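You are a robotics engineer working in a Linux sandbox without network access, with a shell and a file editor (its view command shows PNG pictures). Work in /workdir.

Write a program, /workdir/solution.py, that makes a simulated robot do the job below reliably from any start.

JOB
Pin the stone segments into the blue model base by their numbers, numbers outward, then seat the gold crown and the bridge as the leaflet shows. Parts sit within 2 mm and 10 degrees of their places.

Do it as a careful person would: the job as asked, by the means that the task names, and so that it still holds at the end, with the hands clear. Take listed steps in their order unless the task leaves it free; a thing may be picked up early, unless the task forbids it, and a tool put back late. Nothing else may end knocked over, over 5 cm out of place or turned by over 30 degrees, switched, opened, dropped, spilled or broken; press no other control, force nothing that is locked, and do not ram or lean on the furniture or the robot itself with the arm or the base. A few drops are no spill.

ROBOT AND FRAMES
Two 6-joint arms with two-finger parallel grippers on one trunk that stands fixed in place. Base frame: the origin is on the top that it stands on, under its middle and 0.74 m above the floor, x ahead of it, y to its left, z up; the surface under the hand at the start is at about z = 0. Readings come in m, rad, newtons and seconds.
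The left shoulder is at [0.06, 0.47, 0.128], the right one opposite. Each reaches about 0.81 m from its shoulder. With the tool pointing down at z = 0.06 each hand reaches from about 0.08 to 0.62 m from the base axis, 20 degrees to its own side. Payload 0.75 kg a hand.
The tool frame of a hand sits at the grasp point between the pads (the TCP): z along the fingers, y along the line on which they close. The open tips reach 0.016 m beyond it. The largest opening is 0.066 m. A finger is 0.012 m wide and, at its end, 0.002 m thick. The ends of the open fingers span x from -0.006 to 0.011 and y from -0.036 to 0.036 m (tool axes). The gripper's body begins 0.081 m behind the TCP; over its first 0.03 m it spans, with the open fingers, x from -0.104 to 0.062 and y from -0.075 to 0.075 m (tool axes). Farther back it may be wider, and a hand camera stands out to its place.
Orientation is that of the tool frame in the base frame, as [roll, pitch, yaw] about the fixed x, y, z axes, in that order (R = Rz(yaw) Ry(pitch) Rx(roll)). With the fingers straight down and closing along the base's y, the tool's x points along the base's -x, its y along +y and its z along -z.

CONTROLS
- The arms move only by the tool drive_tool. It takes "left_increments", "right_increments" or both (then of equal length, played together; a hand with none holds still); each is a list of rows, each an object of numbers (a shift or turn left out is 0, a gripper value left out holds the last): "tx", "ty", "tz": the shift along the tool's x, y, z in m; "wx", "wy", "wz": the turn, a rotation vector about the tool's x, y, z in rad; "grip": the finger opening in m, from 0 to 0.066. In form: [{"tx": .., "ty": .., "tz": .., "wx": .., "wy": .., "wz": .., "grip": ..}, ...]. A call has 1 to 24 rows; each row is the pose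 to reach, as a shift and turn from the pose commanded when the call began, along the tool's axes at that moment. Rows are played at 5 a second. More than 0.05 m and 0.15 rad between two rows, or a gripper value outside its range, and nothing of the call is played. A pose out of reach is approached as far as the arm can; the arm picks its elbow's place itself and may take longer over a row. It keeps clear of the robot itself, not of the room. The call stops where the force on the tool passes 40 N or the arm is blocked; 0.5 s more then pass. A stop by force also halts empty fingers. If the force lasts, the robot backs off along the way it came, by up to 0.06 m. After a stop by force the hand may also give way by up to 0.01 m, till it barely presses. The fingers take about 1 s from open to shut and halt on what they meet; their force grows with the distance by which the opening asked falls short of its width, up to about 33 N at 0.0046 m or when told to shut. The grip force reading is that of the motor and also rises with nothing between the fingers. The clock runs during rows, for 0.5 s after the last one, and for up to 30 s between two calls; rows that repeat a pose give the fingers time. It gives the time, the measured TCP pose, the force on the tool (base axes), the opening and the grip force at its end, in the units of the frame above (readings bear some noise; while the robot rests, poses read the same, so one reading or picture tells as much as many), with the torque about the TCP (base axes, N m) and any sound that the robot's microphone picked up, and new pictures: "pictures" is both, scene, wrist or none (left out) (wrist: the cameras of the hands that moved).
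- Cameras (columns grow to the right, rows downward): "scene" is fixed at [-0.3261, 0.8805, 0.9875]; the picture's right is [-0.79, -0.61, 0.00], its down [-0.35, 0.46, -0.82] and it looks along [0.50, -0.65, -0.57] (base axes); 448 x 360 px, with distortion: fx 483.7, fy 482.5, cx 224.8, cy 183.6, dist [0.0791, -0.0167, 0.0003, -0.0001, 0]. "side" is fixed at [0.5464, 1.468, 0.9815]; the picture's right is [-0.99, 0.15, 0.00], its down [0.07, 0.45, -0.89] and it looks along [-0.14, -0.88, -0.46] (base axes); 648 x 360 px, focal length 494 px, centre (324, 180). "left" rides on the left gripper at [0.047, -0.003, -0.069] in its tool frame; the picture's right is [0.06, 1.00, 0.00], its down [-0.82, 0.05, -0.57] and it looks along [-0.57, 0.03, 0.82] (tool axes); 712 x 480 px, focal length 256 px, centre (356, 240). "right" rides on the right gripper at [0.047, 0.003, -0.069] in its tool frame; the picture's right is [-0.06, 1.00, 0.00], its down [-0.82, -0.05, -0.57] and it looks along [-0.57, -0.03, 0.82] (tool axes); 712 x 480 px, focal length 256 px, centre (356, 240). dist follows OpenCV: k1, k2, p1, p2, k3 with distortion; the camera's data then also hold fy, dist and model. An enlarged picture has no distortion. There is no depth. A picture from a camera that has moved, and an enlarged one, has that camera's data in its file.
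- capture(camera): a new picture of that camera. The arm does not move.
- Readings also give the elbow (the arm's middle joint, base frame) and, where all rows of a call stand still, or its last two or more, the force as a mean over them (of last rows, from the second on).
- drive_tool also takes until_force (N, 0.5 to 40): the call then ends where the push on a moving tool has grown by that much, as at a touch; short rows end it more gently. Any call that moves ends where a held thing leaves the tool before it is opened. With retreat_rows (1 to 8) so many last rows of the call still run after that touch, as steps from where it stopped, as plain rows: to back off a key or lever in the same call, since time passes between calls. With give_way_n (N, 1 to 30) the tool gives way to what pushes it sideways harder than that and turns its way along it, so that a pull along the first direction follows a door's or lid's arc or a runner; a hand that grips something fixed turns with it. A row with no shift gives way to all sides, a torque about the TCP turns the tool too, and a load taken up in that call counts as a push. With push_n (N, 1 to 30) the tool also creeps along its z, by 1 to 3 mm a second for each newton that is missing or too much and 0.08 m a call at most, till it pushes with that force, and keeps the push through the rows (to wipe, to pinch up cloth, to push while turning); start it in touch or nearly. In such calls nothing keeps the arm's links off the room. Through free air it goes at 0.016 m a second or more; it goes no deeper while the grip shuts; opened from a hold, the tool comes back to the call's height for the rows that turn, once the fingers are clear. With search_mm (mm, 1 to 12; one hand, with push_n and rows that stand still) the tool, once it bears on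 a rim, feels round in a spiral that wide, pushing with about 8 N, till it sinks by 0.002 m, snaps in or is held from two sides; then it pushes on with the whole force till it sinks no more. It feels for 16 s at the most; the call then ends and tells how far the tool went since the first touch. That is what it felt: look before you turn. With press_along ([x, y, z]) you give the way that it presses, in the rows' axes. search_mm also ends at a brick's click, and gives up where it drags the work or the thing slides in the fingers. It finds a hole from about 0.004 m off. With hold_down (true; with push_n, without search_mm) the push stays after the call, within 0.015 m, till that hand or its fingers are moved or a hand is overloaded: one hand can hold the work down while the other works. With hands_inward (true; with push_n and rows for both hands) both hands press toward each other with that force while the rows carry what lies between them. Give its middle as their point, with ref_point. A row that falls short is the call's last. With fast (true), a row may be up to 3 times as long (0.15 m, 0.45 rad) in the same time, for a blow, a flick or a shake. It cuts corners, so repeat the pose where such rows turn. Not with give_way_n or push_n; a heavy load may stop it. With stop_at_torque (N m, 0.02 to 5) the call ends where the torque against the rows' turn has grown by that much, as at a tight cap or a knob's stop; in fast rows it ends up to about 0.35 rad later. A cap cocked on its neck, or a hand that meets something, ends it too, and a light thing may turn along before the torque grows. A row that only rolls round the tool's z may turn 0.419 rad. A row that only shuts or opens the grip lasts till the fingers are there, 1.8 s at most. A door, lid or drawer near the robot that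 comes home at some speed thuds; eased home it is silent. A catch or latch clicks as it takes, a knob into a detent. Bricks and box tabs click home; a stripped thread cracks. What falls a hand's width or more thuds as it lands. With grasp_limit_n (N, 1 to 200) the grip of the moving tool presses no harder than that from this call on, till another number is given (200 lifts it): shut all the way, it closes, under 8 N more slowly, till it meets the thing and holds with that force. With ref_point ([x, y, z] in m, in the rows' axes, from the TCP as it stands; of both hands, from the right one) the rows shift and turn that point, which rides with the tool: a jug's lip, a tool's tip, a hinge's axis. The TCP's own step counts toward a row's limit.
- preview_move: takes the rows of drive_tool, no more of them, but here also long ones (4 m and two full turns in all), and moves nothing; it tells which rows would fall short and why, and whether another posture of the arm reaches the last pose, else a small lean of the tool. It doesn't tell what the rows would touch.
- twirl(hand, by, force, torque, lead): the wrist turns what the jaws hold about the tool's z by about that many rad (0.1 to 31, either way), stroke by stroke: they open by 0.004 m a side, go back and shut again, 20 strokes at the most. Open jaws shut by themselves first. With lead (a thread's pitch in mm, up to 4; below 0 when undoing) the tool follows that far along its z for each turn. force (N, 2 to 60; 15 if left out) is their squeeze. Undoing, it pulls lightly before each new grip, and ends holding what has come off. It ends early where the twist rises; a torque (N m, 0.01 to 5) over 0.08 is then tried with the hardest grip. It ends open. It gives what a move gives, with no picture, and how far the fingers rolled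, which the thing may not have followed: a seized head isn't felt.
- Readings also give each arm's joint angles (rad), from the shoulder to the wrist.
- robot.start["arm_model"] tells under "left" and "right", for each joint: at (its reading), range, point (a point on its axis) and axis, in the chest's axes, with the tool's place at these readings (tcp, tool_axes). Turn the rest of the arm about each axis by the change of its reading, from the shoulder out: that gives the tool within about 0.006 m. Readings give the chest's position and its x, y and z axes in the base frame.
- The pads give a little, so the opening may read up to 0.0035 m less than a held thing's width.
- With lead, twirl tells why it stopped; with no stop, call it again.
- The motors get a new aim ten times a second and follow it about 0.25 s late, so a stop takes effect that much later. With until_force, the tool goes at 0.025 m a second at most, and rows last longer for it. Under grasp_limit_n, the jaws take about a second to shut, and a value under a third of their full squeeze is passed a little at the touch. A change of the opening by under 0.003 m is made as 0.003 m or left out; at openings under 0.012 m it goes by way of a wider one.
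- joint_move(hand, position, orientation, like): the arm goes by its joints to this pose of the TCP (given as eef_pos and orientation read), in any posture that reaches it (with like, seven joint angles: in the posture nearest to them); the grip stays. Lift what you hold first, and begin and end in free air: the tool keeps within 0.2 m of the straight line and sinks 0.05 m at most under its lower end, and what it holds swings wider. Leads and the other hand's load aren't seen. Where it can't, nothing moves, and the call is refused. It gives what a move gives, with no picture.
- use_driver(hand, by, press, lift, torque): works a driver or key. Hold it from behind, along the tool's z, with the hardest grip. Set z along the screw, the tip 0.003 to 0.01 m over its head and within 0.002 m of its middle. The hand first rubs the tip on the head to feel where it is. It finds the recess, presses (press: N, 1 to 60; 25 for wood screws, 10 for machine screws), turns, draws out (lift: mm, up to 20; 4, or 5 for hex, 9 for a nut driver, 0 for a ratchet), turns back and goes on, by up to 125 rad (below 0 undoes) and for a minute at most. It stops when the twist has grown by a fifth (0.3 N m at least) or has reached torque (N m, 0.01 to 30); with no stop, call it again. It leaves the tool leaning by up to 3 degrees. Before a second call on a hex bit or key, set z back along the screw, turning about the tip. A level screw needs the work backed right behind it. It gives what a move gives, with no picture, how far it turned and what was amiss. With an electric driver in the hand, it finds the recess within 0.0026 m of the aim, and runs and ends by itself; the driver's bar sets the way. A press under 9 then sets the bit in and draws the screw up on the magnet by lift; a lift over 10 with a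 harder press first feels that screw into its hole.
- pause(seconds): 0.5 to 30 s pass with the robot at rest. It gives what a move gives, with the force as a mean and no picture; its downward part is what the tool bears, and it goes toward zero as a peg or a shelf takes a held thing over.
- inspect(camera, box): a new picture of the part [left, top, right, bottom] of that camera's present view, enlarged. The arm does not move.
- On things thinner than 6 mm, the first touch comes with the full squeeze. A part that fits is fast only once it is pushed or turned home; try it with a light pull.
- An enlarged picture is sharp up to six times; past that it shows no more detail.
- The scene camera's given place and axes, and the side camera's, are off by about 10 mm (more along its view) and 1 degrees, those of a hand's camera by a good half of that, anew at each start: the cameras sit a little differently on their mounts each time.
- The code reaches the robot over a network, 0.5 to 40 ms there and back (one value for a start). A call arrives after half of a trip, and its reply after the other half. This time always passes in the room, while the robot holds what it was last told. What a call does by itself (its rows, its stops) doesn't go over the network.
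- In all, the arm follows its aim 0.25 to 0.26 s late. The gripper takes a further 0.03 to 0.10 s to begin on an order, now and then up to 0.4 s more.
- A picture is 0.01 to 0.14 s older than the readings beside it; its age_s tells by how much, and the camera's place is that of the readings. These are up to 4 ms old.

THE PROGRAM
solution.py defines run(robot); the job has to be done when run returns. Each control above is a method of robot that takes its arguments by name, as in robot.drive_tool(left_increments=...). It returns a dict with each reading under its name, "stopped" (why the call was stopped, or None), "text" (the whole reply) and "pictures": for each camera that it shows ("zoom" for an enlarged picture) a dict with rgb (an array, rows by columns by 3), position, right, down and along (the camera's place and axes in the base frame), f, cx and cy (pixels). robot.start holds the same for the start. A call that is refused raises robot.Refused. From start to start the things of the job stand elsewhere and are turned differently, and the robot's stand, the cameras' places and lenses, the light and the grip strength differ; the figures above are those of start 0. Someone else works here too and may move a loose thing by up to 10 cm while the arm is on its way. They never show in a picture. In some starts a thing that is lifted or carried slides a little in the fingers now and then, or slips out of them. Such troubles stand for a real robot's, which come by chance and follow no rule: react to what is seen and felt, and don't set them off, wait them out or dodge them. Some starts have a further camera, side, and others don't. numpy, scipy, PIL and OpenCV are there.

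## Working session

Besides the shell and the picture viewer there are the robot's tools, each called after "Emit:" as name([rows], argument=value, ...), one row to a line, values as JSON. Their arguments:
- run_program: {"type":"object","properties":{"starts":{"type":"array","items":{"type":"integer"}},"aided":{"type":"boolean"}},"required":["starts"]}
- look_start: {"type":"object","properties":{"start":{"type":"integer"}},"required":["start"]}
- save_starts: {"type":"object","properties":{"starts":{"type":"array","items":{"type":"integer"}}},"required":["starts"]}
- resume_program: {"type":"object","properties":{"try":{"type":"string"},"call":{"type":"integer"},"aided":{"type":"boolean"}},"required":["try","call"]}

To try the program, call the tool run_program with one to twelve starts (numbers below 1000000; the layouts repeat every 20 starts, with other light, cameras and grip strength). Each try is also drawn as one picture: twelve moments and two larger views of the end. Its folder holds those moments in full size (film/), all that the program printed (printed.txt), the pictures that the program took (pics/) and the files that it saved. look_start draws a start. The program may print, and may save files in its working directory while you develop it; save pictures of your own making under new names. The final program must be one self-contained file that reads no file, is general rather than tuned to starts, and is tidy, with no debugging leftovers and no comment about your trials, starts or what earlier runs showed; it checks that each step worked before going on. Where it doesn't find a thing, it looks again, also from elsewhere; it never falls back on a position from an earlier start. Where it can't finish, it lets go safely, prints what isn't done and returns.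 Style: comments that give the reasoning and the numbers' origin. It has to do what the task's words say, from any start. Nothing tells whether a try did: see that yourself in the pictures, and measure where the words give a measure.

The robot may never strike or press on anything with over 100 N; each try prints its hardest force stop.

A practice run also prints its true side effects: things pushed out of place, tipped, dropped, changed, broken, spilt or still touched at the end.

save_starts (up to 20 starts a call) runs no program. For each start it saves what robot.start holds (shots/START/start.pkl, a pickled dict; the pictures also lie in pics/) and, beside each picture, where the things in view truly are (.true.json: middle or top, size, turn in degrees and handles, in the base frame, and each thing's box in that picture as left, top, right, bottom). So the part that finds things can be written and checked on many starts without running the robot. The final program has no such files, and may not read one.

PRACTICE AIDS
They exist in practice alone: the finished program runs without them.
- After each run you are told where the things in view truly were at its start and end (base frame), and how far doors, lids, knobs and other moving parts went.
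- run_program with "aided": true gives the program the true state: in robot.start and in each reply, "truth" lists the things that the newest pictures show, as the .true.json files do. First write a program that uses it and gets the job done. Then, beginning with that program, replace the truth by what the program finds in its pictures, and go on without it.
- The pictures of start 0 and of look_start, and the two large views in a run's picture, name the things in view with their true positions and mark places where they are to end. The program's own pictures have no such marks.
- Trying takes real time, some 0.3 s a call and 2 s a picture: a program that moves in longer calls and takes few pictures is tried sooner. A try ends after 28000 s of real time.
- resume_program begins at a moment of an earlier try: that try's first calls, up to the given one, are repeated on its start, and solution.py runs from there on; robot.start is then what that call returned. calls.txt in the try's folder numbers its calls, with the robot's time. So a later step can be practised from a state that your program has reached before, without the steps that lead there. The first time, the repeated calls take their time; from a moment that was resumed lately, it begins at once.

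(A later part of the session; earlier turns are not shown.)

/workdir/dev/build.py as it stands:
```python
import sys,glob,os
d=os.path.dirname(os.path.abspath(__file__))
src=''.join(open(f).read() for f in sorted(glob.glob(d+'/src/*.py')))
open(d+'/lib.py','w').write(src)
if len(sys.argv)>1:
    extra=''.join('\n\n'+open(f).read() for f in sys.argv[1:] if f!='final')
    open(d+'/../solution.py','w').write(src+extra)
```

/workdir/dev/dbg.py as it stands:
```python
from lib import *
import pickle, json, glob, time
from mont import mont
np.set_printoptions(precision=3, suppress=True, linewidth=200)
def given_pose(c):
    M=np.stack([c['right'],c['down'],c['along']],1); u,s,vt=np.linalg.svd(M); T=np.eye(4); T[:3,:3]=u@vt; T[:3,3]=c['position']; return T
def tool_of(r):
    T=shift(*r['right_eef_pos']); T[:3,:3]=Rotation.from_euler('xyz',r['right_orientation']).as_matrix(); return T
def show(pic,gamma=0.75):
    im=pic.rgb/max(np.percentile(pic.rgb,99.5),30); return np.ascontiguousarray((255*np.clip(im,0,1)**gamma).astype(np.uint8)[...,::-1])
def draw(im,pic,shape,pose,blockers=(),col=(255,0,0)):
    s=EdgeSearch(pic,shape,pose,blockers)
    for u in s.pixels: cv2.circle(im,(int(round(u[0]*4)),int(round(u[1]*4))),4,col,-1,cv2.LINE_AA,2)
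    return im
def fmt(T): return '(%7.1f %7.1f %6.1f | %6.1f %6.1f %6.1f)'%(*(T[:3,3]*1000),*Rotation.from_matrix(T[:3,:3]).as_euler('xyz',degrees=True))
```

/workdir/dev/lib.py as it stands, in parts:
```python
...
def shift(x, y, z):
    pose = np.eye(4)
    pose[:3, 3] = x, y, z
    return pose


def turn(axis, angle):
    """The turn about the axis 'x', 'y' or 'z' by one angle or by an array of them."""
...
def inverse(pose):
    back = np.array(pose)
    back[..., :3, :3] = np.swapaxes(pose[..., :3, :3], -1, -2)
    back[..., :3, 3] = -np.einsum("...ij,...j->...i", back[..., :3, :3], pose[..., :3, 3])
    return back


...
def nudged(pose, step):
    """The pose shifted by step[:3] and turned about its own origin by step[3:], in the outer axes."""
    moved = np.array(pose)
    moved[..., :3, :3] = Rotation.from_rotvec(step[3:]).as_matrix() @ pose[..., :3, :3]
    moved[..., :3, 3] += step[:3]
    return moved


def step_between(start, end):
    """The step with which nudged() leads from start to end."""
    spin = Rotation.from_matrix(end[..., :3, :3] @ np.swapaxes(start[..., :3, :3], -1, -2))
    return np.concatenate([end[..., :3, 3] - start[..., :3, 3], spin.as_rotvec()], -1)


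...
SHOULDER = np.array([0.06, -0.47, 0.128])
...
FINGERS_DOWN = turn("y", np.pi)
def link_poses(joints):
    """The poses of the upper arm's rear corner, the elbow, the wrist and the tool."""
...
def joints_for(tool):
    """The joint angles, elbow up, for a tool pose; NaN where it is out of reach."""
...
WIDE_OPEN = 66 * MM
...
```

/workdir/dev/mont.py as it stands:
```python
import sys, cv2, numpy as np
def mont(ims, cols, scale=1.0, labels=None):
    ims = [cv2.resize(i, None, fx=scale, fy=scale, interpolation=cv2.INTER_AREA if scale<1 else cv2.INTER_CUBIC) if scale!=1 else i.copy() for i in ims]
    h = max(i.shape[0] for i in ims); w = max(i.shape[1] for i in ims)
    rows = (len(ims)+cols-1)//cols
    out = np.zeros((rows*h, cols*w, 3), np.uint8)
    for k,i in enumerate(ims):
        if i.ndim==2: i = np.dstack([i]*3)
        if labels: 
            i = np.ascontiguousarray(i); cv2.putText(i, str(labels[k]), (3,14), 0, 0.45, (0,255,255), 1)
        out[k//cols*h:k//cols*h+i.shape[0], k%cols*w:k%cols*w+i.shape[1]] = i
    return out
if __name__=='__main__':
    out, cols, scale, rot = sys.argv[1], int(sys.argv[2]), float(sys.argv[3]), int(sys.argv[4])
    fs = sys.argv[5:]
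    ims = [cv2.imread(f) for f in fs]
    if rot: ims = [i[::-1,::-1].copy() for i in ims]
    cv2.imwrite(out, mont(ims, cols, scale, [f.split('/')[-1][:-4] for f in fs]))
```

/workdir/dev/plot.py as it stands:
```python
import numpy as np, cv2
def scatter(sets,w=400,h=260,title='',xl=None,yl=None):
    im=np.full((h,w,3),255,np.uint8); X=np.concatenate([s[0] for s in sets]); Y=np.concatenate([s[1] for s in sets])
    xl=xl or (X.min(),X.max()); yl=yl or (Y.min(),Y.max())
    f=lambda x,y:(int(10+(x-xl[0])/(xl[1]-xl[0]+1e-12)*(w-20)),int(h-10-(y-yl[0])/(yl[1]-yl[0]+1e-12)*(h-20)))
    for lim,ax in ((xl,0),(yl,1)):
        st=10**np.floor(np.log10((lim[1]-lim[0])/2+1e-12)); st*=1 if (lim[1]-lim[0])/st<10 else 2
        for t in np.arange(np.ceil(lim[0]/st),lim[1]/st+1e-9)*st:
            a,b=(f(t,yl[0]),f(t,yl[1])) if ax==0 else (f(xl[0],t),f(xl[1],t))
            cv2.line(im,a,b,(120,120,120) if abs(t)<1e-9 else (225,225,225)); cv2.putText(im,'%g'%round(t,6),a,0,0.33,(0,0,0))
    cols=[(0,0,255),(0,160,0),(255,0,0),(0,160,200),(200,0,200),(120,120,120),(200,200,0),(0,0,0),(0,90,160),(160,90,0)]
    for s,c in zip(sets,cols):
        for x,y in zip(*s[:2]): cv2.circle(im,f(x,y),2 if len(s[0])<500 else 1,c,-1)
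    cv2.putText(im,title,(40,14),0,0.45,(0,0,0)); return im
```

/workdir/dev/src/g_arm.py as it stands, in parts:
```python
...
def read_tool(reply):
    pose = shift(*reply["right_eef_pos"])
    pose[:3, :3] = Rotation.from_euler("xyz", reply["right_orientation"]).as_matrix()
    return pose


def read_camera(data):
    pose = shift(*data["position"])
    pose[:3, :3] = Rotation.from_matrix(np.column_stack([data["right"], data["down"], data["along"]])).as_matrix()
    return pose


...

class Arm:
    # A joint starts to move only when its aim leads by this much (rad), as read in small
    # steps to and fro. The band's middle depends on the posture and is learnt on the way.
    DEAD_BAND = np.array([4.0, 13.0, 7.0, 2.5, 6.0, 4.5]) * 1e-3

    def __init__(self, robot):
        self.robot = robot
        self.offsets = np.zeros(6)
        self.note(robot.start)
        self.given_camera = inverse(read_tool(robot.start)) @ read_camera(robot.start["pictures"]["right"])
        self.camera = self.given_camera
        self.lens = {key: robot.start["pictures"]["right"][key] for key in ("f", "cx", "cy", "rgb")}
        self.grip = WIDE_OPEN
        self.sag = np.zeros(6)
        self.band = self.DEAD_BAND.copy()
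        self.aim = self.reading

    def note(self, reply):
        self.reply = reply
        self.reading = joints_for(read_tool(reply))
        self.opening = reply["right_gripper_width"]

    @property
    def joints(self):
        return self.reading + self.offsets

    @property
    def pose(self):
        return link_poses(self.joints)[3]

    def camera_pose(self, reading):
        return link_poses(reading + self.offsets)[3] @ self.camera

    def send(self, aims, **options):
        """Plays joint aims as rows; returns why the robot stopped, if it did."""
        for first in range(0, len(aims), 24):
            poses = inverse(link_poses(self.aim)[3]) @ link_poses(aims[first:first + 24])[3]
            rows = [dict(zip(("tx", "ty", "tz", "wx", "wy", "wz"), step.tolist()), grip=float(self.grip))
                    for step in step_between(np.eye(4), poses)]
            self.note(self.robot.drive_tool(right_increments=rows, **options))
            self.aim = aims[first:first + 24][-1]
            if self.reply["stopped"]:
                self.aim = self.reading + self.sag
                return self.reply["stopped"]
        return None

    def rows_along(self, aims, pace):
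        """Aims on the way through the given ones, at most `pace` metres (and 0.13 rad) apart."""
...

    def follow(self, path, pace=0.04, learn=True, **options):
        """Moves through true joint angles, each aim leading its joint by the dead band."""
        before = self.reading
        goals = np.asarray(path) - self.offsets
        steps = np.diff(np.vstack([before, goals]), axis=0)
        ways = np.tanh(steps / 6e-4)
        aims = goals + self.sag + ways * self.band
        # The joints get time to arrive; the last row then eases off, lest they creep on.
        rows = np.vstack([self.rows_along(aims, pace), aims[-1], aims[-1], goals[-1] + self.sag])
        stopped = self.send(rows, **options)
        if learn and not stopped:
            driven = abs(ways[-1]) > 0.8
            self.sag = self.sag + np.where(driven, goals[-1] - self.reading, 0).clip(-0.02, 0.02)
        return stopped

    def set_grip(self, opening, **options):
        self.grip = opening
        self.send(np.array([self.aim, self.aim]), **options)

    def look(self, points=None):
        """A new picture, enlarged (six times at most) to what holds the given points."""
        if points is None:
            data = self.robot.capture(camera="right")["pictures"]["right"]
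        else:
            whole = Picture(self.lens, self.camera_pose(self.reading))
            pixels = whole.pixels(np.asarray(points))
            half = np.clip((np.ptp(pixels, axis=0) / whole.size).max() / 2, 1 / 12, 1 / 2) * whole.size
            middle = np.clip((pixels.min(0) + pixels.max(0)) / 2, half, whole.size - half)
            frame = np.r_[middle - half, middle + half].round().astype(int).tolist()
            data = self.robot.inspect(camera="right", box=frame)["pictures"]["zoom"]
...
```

View /tmp/m.png

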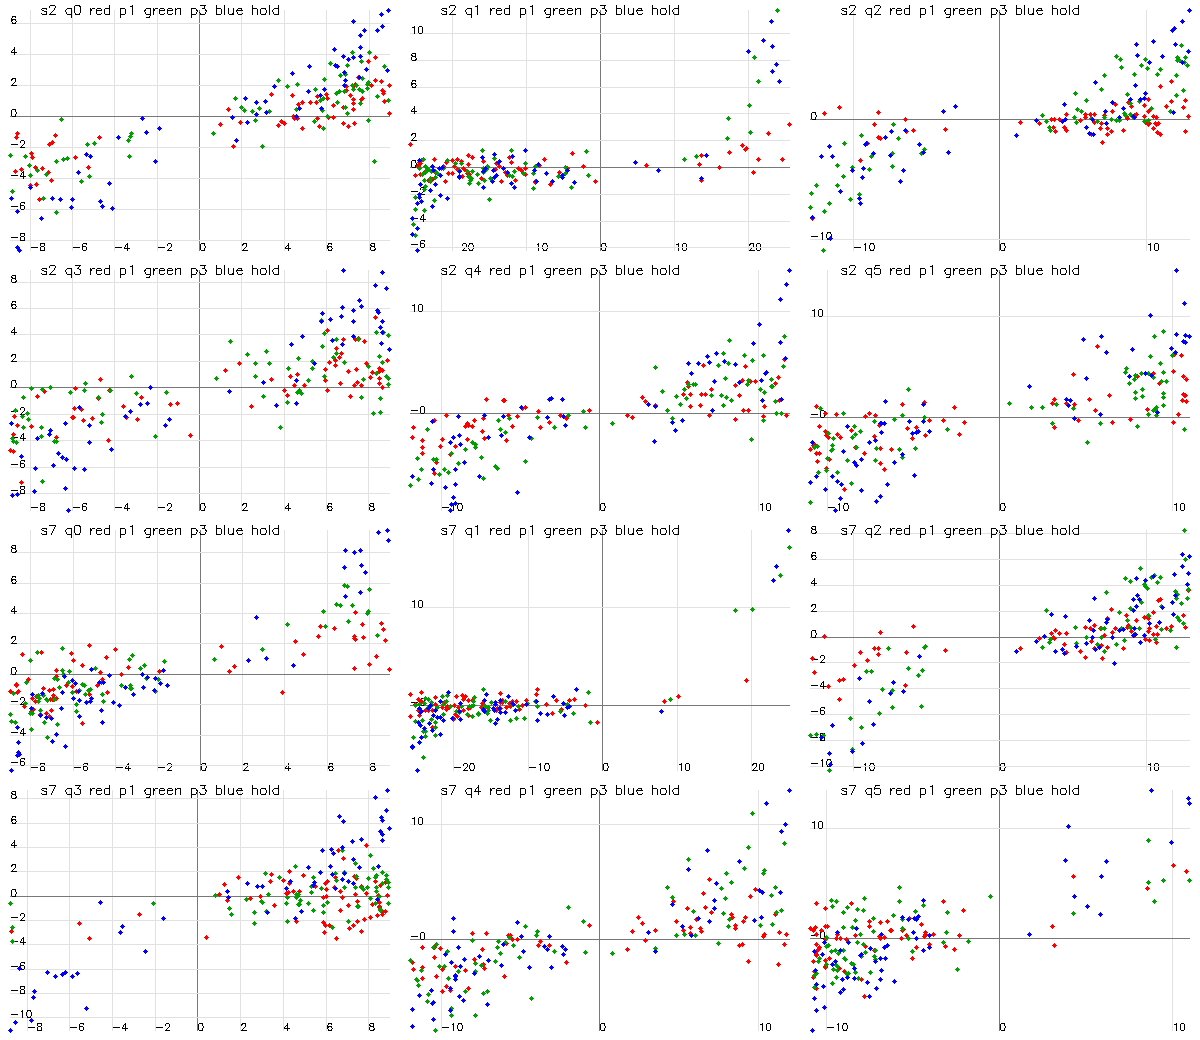

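```bash
cd /workdir/dev; cat > /tmp/a.py <<'E'
import sys; sys.path.insert(0,'/workdir/dev')
from dbg import *
np.set_printoptions(precision=2)
for s in (2,7):
    L=pickle.load(open(f'/workdir/runs/010_start{s}/log.pkl','rb'))[:200]
    lead=np.array([l['lead'] for l in L])*1000; d=np.array([l['d'] for l in L])*1000; b=np.array([l['b'] for l in L])*1000
    J=np.array([l['j'] for l in L])[:,[0,1,3,4,5,6]]*1000
    print('jointread - ik',(J-(b+d)).std(0),(J-(b+d)).mean(0))
    for j in range(6):
        for name,sl in (('p3',slice(72,140)),('hold',slice(142,200))):
            i=np.arange(200)[sl]
            def r(A): 
                x=np.linalg.lstsq(A,d[i,j],rcond=None)[0]; return x,(d[i,j]-A@x).std()
            base=[np.ones(len(i)),lead[i,j],lead[i,j]**3/100]
            x0,e0=r(np.stack(base,1))
            x1,e1=r(np.stack(base+[lead[i-1,j],d[i-1,j],b[i,j]-b[i,j].mean(),(i-i.mean())/30],1))
            x2,e2=r(np.column_stack(base+[lead[i-1,j],d[i-1,j],np.delete(lead[i],j,1)]))
            print(s,j,name,'%.2f %.2f %.2f'%(e0,e1,e2),x1[3:],x2[5:])
E
python3 /tmp/a.py
```

```text
jointread - ik [0.7  0.76 0.92 0.74 0.97 0.94] [ 0.02  1.86 -1.25  0.24  0.15 -1.01]
2 0 p3 1.29 1.26 1.25 [-0.06  0.19  0.04 -0.08] [ 0.    0.01 -0.   -0.02 -0.01]
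2 0 hold 1.28 1.20 1.10 [ 0.21 -0.26 -0.05 -0.17] [ 0.02 -0.    0.03  0.05  0.04]
2 1 p3 1.56 1.52 1.52 [ 0.01 -0.05 -0.11 -0.29] [-0.02 -0.01  0.04 -0.01  0.03]
2 1 hold 1.76 1.69 1.72 [-0.03  0.22 -0.15  0.78] [-0.06  0.02  0.01 -0.    0.01]
2 2 p3 1.70 1.58 1.53 [-0.06  0.09  0.07  0.01] [ 0.02  0.    0.04 -0.03 -0.06]
2 2 hold 1.93 1.73 1.78 [ 0.13 -0.21  0.08 -1.28] [ 0.02  0.01 -0.06  0.06  0.01]
2 3 p3 1.85 1.79 1.71 [-0.07  0.25 -0.17 -0.24] [-0.08  0.02 -0.01  0.02 -0.02]
2 3 hold 1.87 1.79 1.72 [ 0.17 -0.16 -0.03 -0.48] [-0.    0.    0.   -0.08  0.01]
2 4 p3 1.95 1.92 1.85 [-0.02  0.04  0.02 -0.5 ] [-0.    0.01  0.03 -0.    0.07]
2 4 hold 2.83 2.78 2.76 [-0.02  0.1  -0.04  0.63] [-0.04  0.01  0.06  0.02 -0.01]
2 5 p3 2.22 2.11 2.03 [-0.11  0.12 -0.02  0.5 ] [-0.05 -0.02  0.02  0.04 -0.03]
2 5 hold 2.63 2.49 2.30 [ 0.21 -0.31  0.04 -0.88] [ 0.07  0.06 -0.04  0.04  0.06]
jointread - ik [0.73 0.8  0.83 0.83 0.98 0.94] [ 0.1   1.7  -1.12  0.27  0.05 -1.  ]
7 0 p3 1.14 1.10 1.09 [ 0.05 -0.22  0.11  0.05] [ 0.01 -0.01  0.   -0.03 -0.03]
7 0 hold 1.33 1.28 1.21 [-0.16  0.24 -0.03  0.42] [0.01 0.01 0.07 0.   0.01]
7 1 p3 1.96 1.85 1.88 [ 0.04 -0.06 -0.11  0.88] [ 0.02  0.02 -0.03 -0.06  0.01]
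7 1 hold 2.10 1.97 1.98 [ 0.    0.13 -0.15  0.75] [ 0.07 -0.02  0.06 -0.06  0.02]
7 2 p3 1.89 1.85 1.79 [-0.02 -0.02 -0.05 -0.16] [ 0.03  0.02 -0.02  0.02 -0.07]
7 2 hold 1.51 1.46 1.48 [ 0.06 -0.07 -0.07 -0.2 ] [-0.01 -0.    0.    0.01  0.02]
7 3 p3 1.25 1.09 1.14 [ 0.11 -0.15 -0.21 -0.12] [-0.01  0.03  0.01 -0.02  0.04]
7 3 hold 1.81 1.69 1.72 [ 0.03 -0.09 -0.08 -0.24] [ 0.04 -0.01  0.02  0.03 -0.  ]
7 4 p3 2.29 2.18 2.05 [-0.01 -0.14 -0.02  0.57] [-0.08  0.01 -0.08 -0.03 -0.03]
7 4 hold 2.25 2.14 2.11 [ 0.06 -0.05 -0.06  1.09] [-0.07 -0.   -0.07 -0.01 -0.03]
7 5 p3 2.13 2.03 1.97 [ 0.09 -0.11 -0.14  0.57] [ 0.12  0.02  0.02  0.06 -0.02]
7 5 hold 2.18 2.13 2.03 [-0.02  0.03 -0.12  0.83] [ 0.09 -0.01  0.01  0.09 -0.01]
```

```bash
cd /workdir/dev
python3 - <<'E'
s=open('src/g_arm.py').read()
a=s.index("class Arm:"); b=s.index("    def note(self")
s=s[:a]+'''class Arm:
    # A joint moves only when its aim leads it by so much (rad): backward in the first row,
    # forward in the second. These were read in small steps to and fro, and are adapted on the way.
    LEADS = np.array([[-3.0, -18.0, -6.0, -2.0, -7.0, -3.0], [3.0, 11.0, 6.5, 4.0, 3.0, 3.0]]) * 1e-3
    # The shoulder's leads change with the arm's reach beyond 0.3 m, in rad per metre.
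    LEADS_BY_REACH = np.array([[0, -0.07, 0, 0, 0, 0], [0, -0.02, 0, 0, 0, 0]])
    # Every step of a joint scatters by about this much, so smaller ones are not worth making.
    LEAST_STEP = np.array([0.9, 1.2, 1.2, 1.5, 1.5, 3.0]) * 1e-3

    def __init__(self, robot):
        self.robot = robot
        self.offsets = np.zeros(6)
        self.note(robot.start)
        self.lens = robot.start["pictures"]["right"]
        self.given_camera = self.camera = inverse(read_tool(robot.start)) @ read_camera(self.lens)
        self.grip = WIDE_OPEN
        self.learnt = np.zeros((2, 6))
        self.aim = self.reading + self.leads(self.reading).mean(0)

    def leads(self, joints):
        _, _, wrist, tool = link_poses(joints)
        reach = np.linalg.norm((0.7 * wrist + 0.3 * tool)[..., :2, 3] - SHOULDER[:2], axis=-1)
        return self.LEADS + self.learnt + self.LEADS_BY_REACH * (reach - 0.3)[..., None, None]

'''+s[b:]
s=s.replace("self.aim = self.reading + self.sag\n","self.aim = self.reading + self.leads(self.reading).mean(0)\n")
a=s.index("    def follow("); b=s.index("    def set_grip(")
s=s[:a]+'''    def follow(self, path, pace=0.04, learn=True, **options):
        """Moves through true joint angles, with aims that lead the joints as friction needs."""
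        before = self.reading
        goals = np.asarray(path) - self.offsets
        steps = np.diff(np.vstack([before, goals]), axis=0)
        driven = np.where(len(goals) > 1, abs(steps) > 1e-4, abs(steps) > self.LEAST_STEP)
        leads = self.leads(goals)
        aims = goals + np.where(driven, np.where(steps > 0, leads[:, 1], leads[:, 0]), leads.mean(1))
        # The joints get time to arrive; the last row then eases off, lest they creep on.
        rows = np.vstack([self.rows_along(aims, pace), aims[-1], aims[-1], goals[-1] + leads[-1].mean(0)])
        stopped = self.send(rows, **options)
        if learn and not stopped:
            short, way = goals[-1] - self.reading, np.sign(steps[-1]) * driven[-1]
            stuck = way * (self.reading - before) < 0.3 * abs(goals[-1] - before)
            change = np.where(stuck, short + way * 5e-4, 0.5 * short).clip(-0.012, 0.012) * abs(way)
            # A part of it holds for the other way too: the middle between the leads drifts.
            self.learnt += change * np.where(way == np.array([[-1], [1]]), 1.0, 0.4)
        return stopped

    def settle(self, goal, frame, tolerance, tries=8):
        """Corrects the pose until a frame that rides on the hand is within a tolerance on each of its axes."""
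        for _ in range(tries):
            if (abs((inverse(goal @ frame) @ self.pose @ frame)[:3, 3]) < tolerance).all():
                return True
            if self.follow([joints_for(goal)]):
                break
        return False

'''+s[b:]
open('src/g_arm.py','w').write(s)
E
cat > x3.py <<'E'
import pickle
def run(robot):
    A=Arm(robot); log=[]
    rng=np.random.default_rng(1)
    F=shift(0,0,0.03)
    for r,az,z,yaw,pitch in ((0.3,0.6,0.12,0.5,0),(0.45,0.9,0.12,2,0.3),(0.56,1.0,0.12,0,-0.3),(0.2,0.6,0.12,0,0.2),(0.33,0.8,0.12,-1.5,0.6),(0.35,0.8,0.12,1.5,-0.2)):
        P=shift(0.06+r*np.cos(az),-0.47+r*np.sin(az),z)@turn('z',az+yaw)@turn('y',pitch)@FINGERS_DOWN
        A.follow([joints_for(P)])
        for k in range(4):
            G=nudged(P,np.r_[rng.normal(0,0.002,3),rng.normal(0,0.005,3)])
            for it in range(8):
                A.follow([joints_for(G)])
                e=step_between(A.pose@F,G@F)
                log.append(dict(kind='servo',r=r,it=it,err=e,dq=joints_for(G)-A.joints,sag=A.learnt.copy()))
                if (abs(e[:3])<[.0003,.0003,.0006]).all(): break
            for it in range(2):
                G=shift(0,0,-0.003)@G
                A.follow([joints_for(G)])
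                log.append(dict(kind='down',r=r,it=it,err=step_between(A.pose@F,G@F),dq=joints_for(G)-A.joints,sag=A.learnt.copy()))
    pickle.dump(log,open('log.pkl','wb'))
E
python3 build.py x3.py
cat > /tmp/a.py <<'E'
import sys; sys.path.insert(0,'/workdir/dev')
from dbg import *
np.set_printoptions(precision=1)
for f in sorted(glob.glob(f'/workdir/runs/{sys.argv[1]}_*/log.pkl')):
    L=pickle.load(open(f,'rb'))
    for kind in ('servo','down'):
        for it in range(8):
            S=[l for l in L if l['kind']==kind and l['it']==it]
            if S: print(kind,it,len(S),np.sqrt((np.array([l['err'] for l in S])**2).mean(0))*1000,np.sqrt((np.array([l['dq'] for l in S])**2).mean(0))*1000)
    for l in L[20::30]: print(l['r'],l['sag'].ravel()*1000)
E
```

```text
(no output)
```

Emit:
run_program(starts=[7], aided=true)

```text
start 7: the program ran to its end; ended at 250 s after 178 calls; force stops 0; side effects: none; picture: runs/011_start7/film.png
truly, at the start (base frame, m): blue model base middle [0.198, -0.199, 0.015], turned -13.0 degrees; molar segment middle [0.03, -0.309, 0.004], turned -71.0 degrees; crown die middle [0.301, -0.285, 0.005], turned -69.0 degrees; three-tooth segment middle [0.188, 0.1, 0.009], turned 50.0 degrees; left incisor segment middle [0.036, -0.192, 0.018], turned -7.0 degrees; right incisor segment middle [0.098, -0.216, 0.018], turned 168.0 degrees; canine segment middle [0.119, -0.34, 0.018], turned 40.0 degrees; premolar die middle [0.259, -0.001, 0.003], turned 90.0 degrees; gap segment middle [0.306, -0.351, 0.005], turned 133.0 degrees; bridge die middle [0.381, -0.111, 0.005], turned -178.0 degrees; gold crown middle [0.315, -0.053, 0.026], turned -95.0 degrees; porcelain bridge middle [0.311, -0.102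, 0.026], turned -95.0 degrees; incisal pin middle [0.39, 0.512, 0.049], turned -90.0 degrees; post rack middle [0.389, 0.56, 0.012], turned -90.0 degrees; green upper model middle [0.293, 0.505, 0.014], turned -90.0 degrees; leaflet middle [0.558, 0.375, 0.133], turned -90.0 degrees
truly, at the end (base frame, m): blue model base middle [0.198, -0.199, 0.015], turned -13.0 degrees; molar segment middle [0.03, -0.309, 0.004], turned -71.0 degrees; crown die middle [0.301, -0.285, 0.005], turned -69.0 degrees; three-tooth segment middle [0.188, 0.1, 0.009], turned 50.0 degrees; left incisor segment middle [0.036, -0.192, 0.018], turned -7.0 degrees; right incisor segment middle [0.098, -0.216, 0.018], turned 168.0 degrees; canine segment middle [0.119, -0.34, 0.018], turned 40.0 degrees; premolar die middle [0.259, -0.001, 0.003], turned 90.0 degrees; gap segment middle [0.306, -0.351, 0.005], turned 133.0 degrees; bridge die middle [0.381, -0.111, 0.005], turned -178.0 degrees; gold crown middle [0.315, -0.053, 0.026], turned -95.0 degrees; porcelain bridge middle [0.311, -0.102, 0.026], turned -95.0 degrees; incisal pin middle [0.39, 0.512, 0.049], turned -90.0 degrees; crown stand middle [0.313, -0.081, 0.013], turned -95.0 degrees; post rack middle [0.389, 0.56, 0.012], turned -90.0 degrees; leaflet middle [0.523, -0.24, 0.133], turned -96.0 degrees
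```

```bash
python3 /tmp/a.py 011
```

```text
servo 0 24 [0.6 0.8 0.9 2.4 2.6 3. ] [1.7 2.7 2.9 2.7 2.6 3.7]
servo 1 23 [0.6 0.5 0.8 2.6 2.8 2.5] [1.7 2.1 2.1 2.5 2.5 3.6]
servo 2 22 [0.6 0.5 0.5 2.1 2.2 3.2] [1.3 1.8 2.4 2.1 2.2 4. ]
servo 3 15 [0.6 0.5 0.8 3.3 2.5 2.9] [1.1 1.5 1.4 2.2 3.1 3.6]
servo 4 13 [0.6 0.8 0.9 3.1 2.7 2.8] [1.1 1.3 2.7 2.2 2.2 2.5]
servo 5 10 [0.6 0.8 0.8 2.9 2.1 2. ] [1.6 2.  1.8 2.2 3.  2.8]
servo 6 8 [0.9 0.7 0.8 3.2 3.2 1.8] [1.3 2.9 3.7 1.6 4.6 2.7]
servo 7 8 [0.8 0.8 0.3 2.9 3.1 2.7] [0.9 1.  1.7 1.7 4.2 3.3]
down 0 24 [0.5 0.6 0.8 2.7 3.1 2.6] [1.7 2.1 2.1 2.3 3.1 2.7]
down 1 24 [0.4 0.4 0.8 2.5 2.2 2.9] [1.5 2.4 2.7 2.3 2.7 3.2]
0.3 [ 1.5  0.  -5.2  1.  -2.7 -3.7 -0.1 -0.6 -3.6  1.  -3.8 -0. ]
0.45 [-0.2 -6.1 -3.5  3.7 -1.8 -1.1 -1.6 -6.1 -2.5  4.  -2.9 -2.7]
0.56 [-2.6 -7.  -4.8  9.2 -6.6 -7.3 -2.9 -5.5  0.7  7.4  1.6 -4. ]
0.2 [-1.2 -0.1 -4.3  0.2  0.8 -8.  -2.8 -0.1 -3.2  1.8  0.1 -4.2]
0.33 [ 0.  -1.5 -4.2  3.9  2.6 -6.1 -1.6 -1.6 -2.4  5.3  3.  -4.4]
0.35 [ -1.6  -1.2  -5.5   7.4   3.9 -11.3  -2.7   0.4  -5.    7.    0.7  -5. ]
```

```bash
cd /workdir/dev; cat > x4.py <<'E'
import pickle
def run(robot):
    np.set_printoptions(precision=1, suppress=True, linewidth=200)
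    A=Arm(robot); log=[]
    P=shift(0.28,-0.22,0.1)@turn('z',0.5)@turn('y',0.2)@FINGERS_DOWN
    q=joints_for(P); A.follow([q])
    d=np.array([1,-1.5,1,1,1,1])*0.02
    for name,tail in (('fast',[0]),('hold',[0,0,0,0,0,0]),('slow',[.7,.5,.35,.2,.1,.05,0,0])):
        R=[]
        for k in range(8):
            A.send(q+d*np.array([1,1,1,1]+tail)[:,None]); R.append(A.reading-q)
        print(name,np.mean(R,0)*1000,np.std(R,0)*1000)
    R=[]
    for k in range(10):
        A.send(np.array([q])); R.append(A.reading-q)
    print('zero rows'); print(np.array(R)[::2]*1000)
    R=[]
    for k in range(60):
        A.send(np.array([q-d*k*0.025])); R.append(A.reading-A.aim)
    log.append(np.array(R))
    R=[]
    for k in range(6):
        A.note(robot.pause(seconds=2)); R.append(A.reading-A.aim)
    print('pause'); print(np.array(R)*1000)
    pickle.dump(log,open('log.pkl','wb'))
E
python3 build.py x4.py
```

```text
(no output)
```

Emit:
run_program(starts=[7], aided=true)

```text
start 7: the program ran to its end; ended at 123 s after 101 calls; force stops 0; side effects: none; picture: runs/012_start7/film.png
truly, at the start (base frame, m): blue model base middle [0.198, -0.199, 0.015], turned -13.0 degrees; molar segment middle [0.03, -0.309, 0.004], turned -71.0 degrees; crown die middle [0.301, -0.285, 0.005], turned -69.0 degrees; three-tooth segment middle [0.188, 0.1, 0.009], turned 50.0 degrees; left incisor segment middle [0.036, -0.192, 0.018], turned -7.0 degrees; right incisor segment middle [0.098, -0.216, 0.018], turned 168.0 degrees; canine segment middle [0.119, -0.34, 0.018], turned 40.0 degrees; premolar die middle [0.259, -0.001, 0.003], turned 90.0 degrees; gap segment middle [0.306, -0.351, 0.005], turned 133.0 degrees; bridge die middle [0.381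, -0.111, 0.005], turned -178.0 degrees; gold crown middle [0.315, -0.053, 0.026], turned -95.0 degrees; porcelain bridge middle [0.311, -0.102, 0.026], turned -95.0 degrees; incisal pin middle [0.39, 0.512, 0.049], turned -90.0 degrees; post rack middle [0.389, 0.56, 0.012], turned -90.0 degrees; green upper model middle [0.293, 0.505, 0.014], turned -90.0 degrees; leaflet middle [0.558, 0.375, 0.133], turned -90.0 degrees
truly, at the end (base frame, m): blue model base middle [0.198, -0.199, 0.015], turned -13.0 degrees; molar segment middle [0.03, -0.309, 0.004], turned -71.0 degrees; crown die middle [0.301, -0.285, 0.005], turned -69.0 degrees; three-tooth segment middle [0.188, 0.1, 0.009], turned 50.0 degrees; left incisor segment middle [0.036, -0.192, 0.018], turned -7.0 degrees; right incisor segment middle [0.098, -0.216, 0.018], turned 168.0 degrees; canine segment middle [0.119, -0.34, 0.018], turned 40.0 degrees; premolar die middle [0.259, -0.001, 0.003], turned 90.0 degrees; gap segment middle [0.306, -0.351, 0.005], turned 133.0 degrees; bridge die middle [0.381, -0.111, 0.005], turned -178.0 degrees; gold crown middle [0.315, -0.053, 0.026], turned -95.0 degrees; porcelain bridge middle [0.311, -0.102, 0.026], turned -95.0 degrees; incisal pin middle [0.39, 0.512, 0.049], turned -90.0 degrees; crown stand middle [0.313, -0.081, 0.013], turned -95.0 degrees; die rack middle [0.219, -0.395, 0.009], turned -90.0 degrees; post rack middle [0.389, 0.56, 0.012], turned -90.0 degrees
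fast [ 4.  -6.3 11.  -1.6  8.2  5.9] [0.7 1.3 1.8 1.1 2.8 1.8]
hold [ 3.  -3.3  6.6 -2.2  8.9  7. ] [1.4 1.9 2.8 1.9 3.  2.2]
slow [ 2.1 -4.4  8.1 -1.1  8.4  6.5] [1.  1.8 2.3 1.6 3.  2.2]
zero rows
[[ 2.3 -6.9 11.4 -3.4  3.8  5.1]
 [ 2.6 -6.7 10.3 -3.6  3.8  5.5]
 [ 1.6 -5.6  7.8 -3.8  5.3  4.7]
 [ 2.1 -5.9  7.5 -4.4  3.9  5.3]
 [ 1.9 -5.3  6.7 -4.4  4.1  5.2]]
pause
[[ 3.  -7.1  9.9 -3.9 10.5  4.2]
 [ 2.  -8.1  9.8 -2.5  9.1  4. ]
 [ 1.8 -6.9  8.5 -2.5  9.2  3.8]
 [ 1.2 -6.1  7.7 -2.9  8.4  3.3]
 [ 1.  -5.3  7.  -2.9  8.3  3.1]
 [ 0.8 -4.7  6.1 -3.   8.6  3. ]]
```

```bash
cd /workdir/dev; python3 -c "
from dbg import *
from plot import scatter
R=pickle.load(open('/workdir/runs/012_start7/log.pkl','rb'))[0]*1000
d=np.array([1,-1.5,1,1,1,1])*20
cv2.imwrite('/tmp/m.png',mont([scatter([(-d[j]*.025*np.arange(60),R[:,j]-d[j]*.025*np.arange(60))],title='q%d read vs aim'%j) for j in range(6)],3))"
```

```text
(no output)
```

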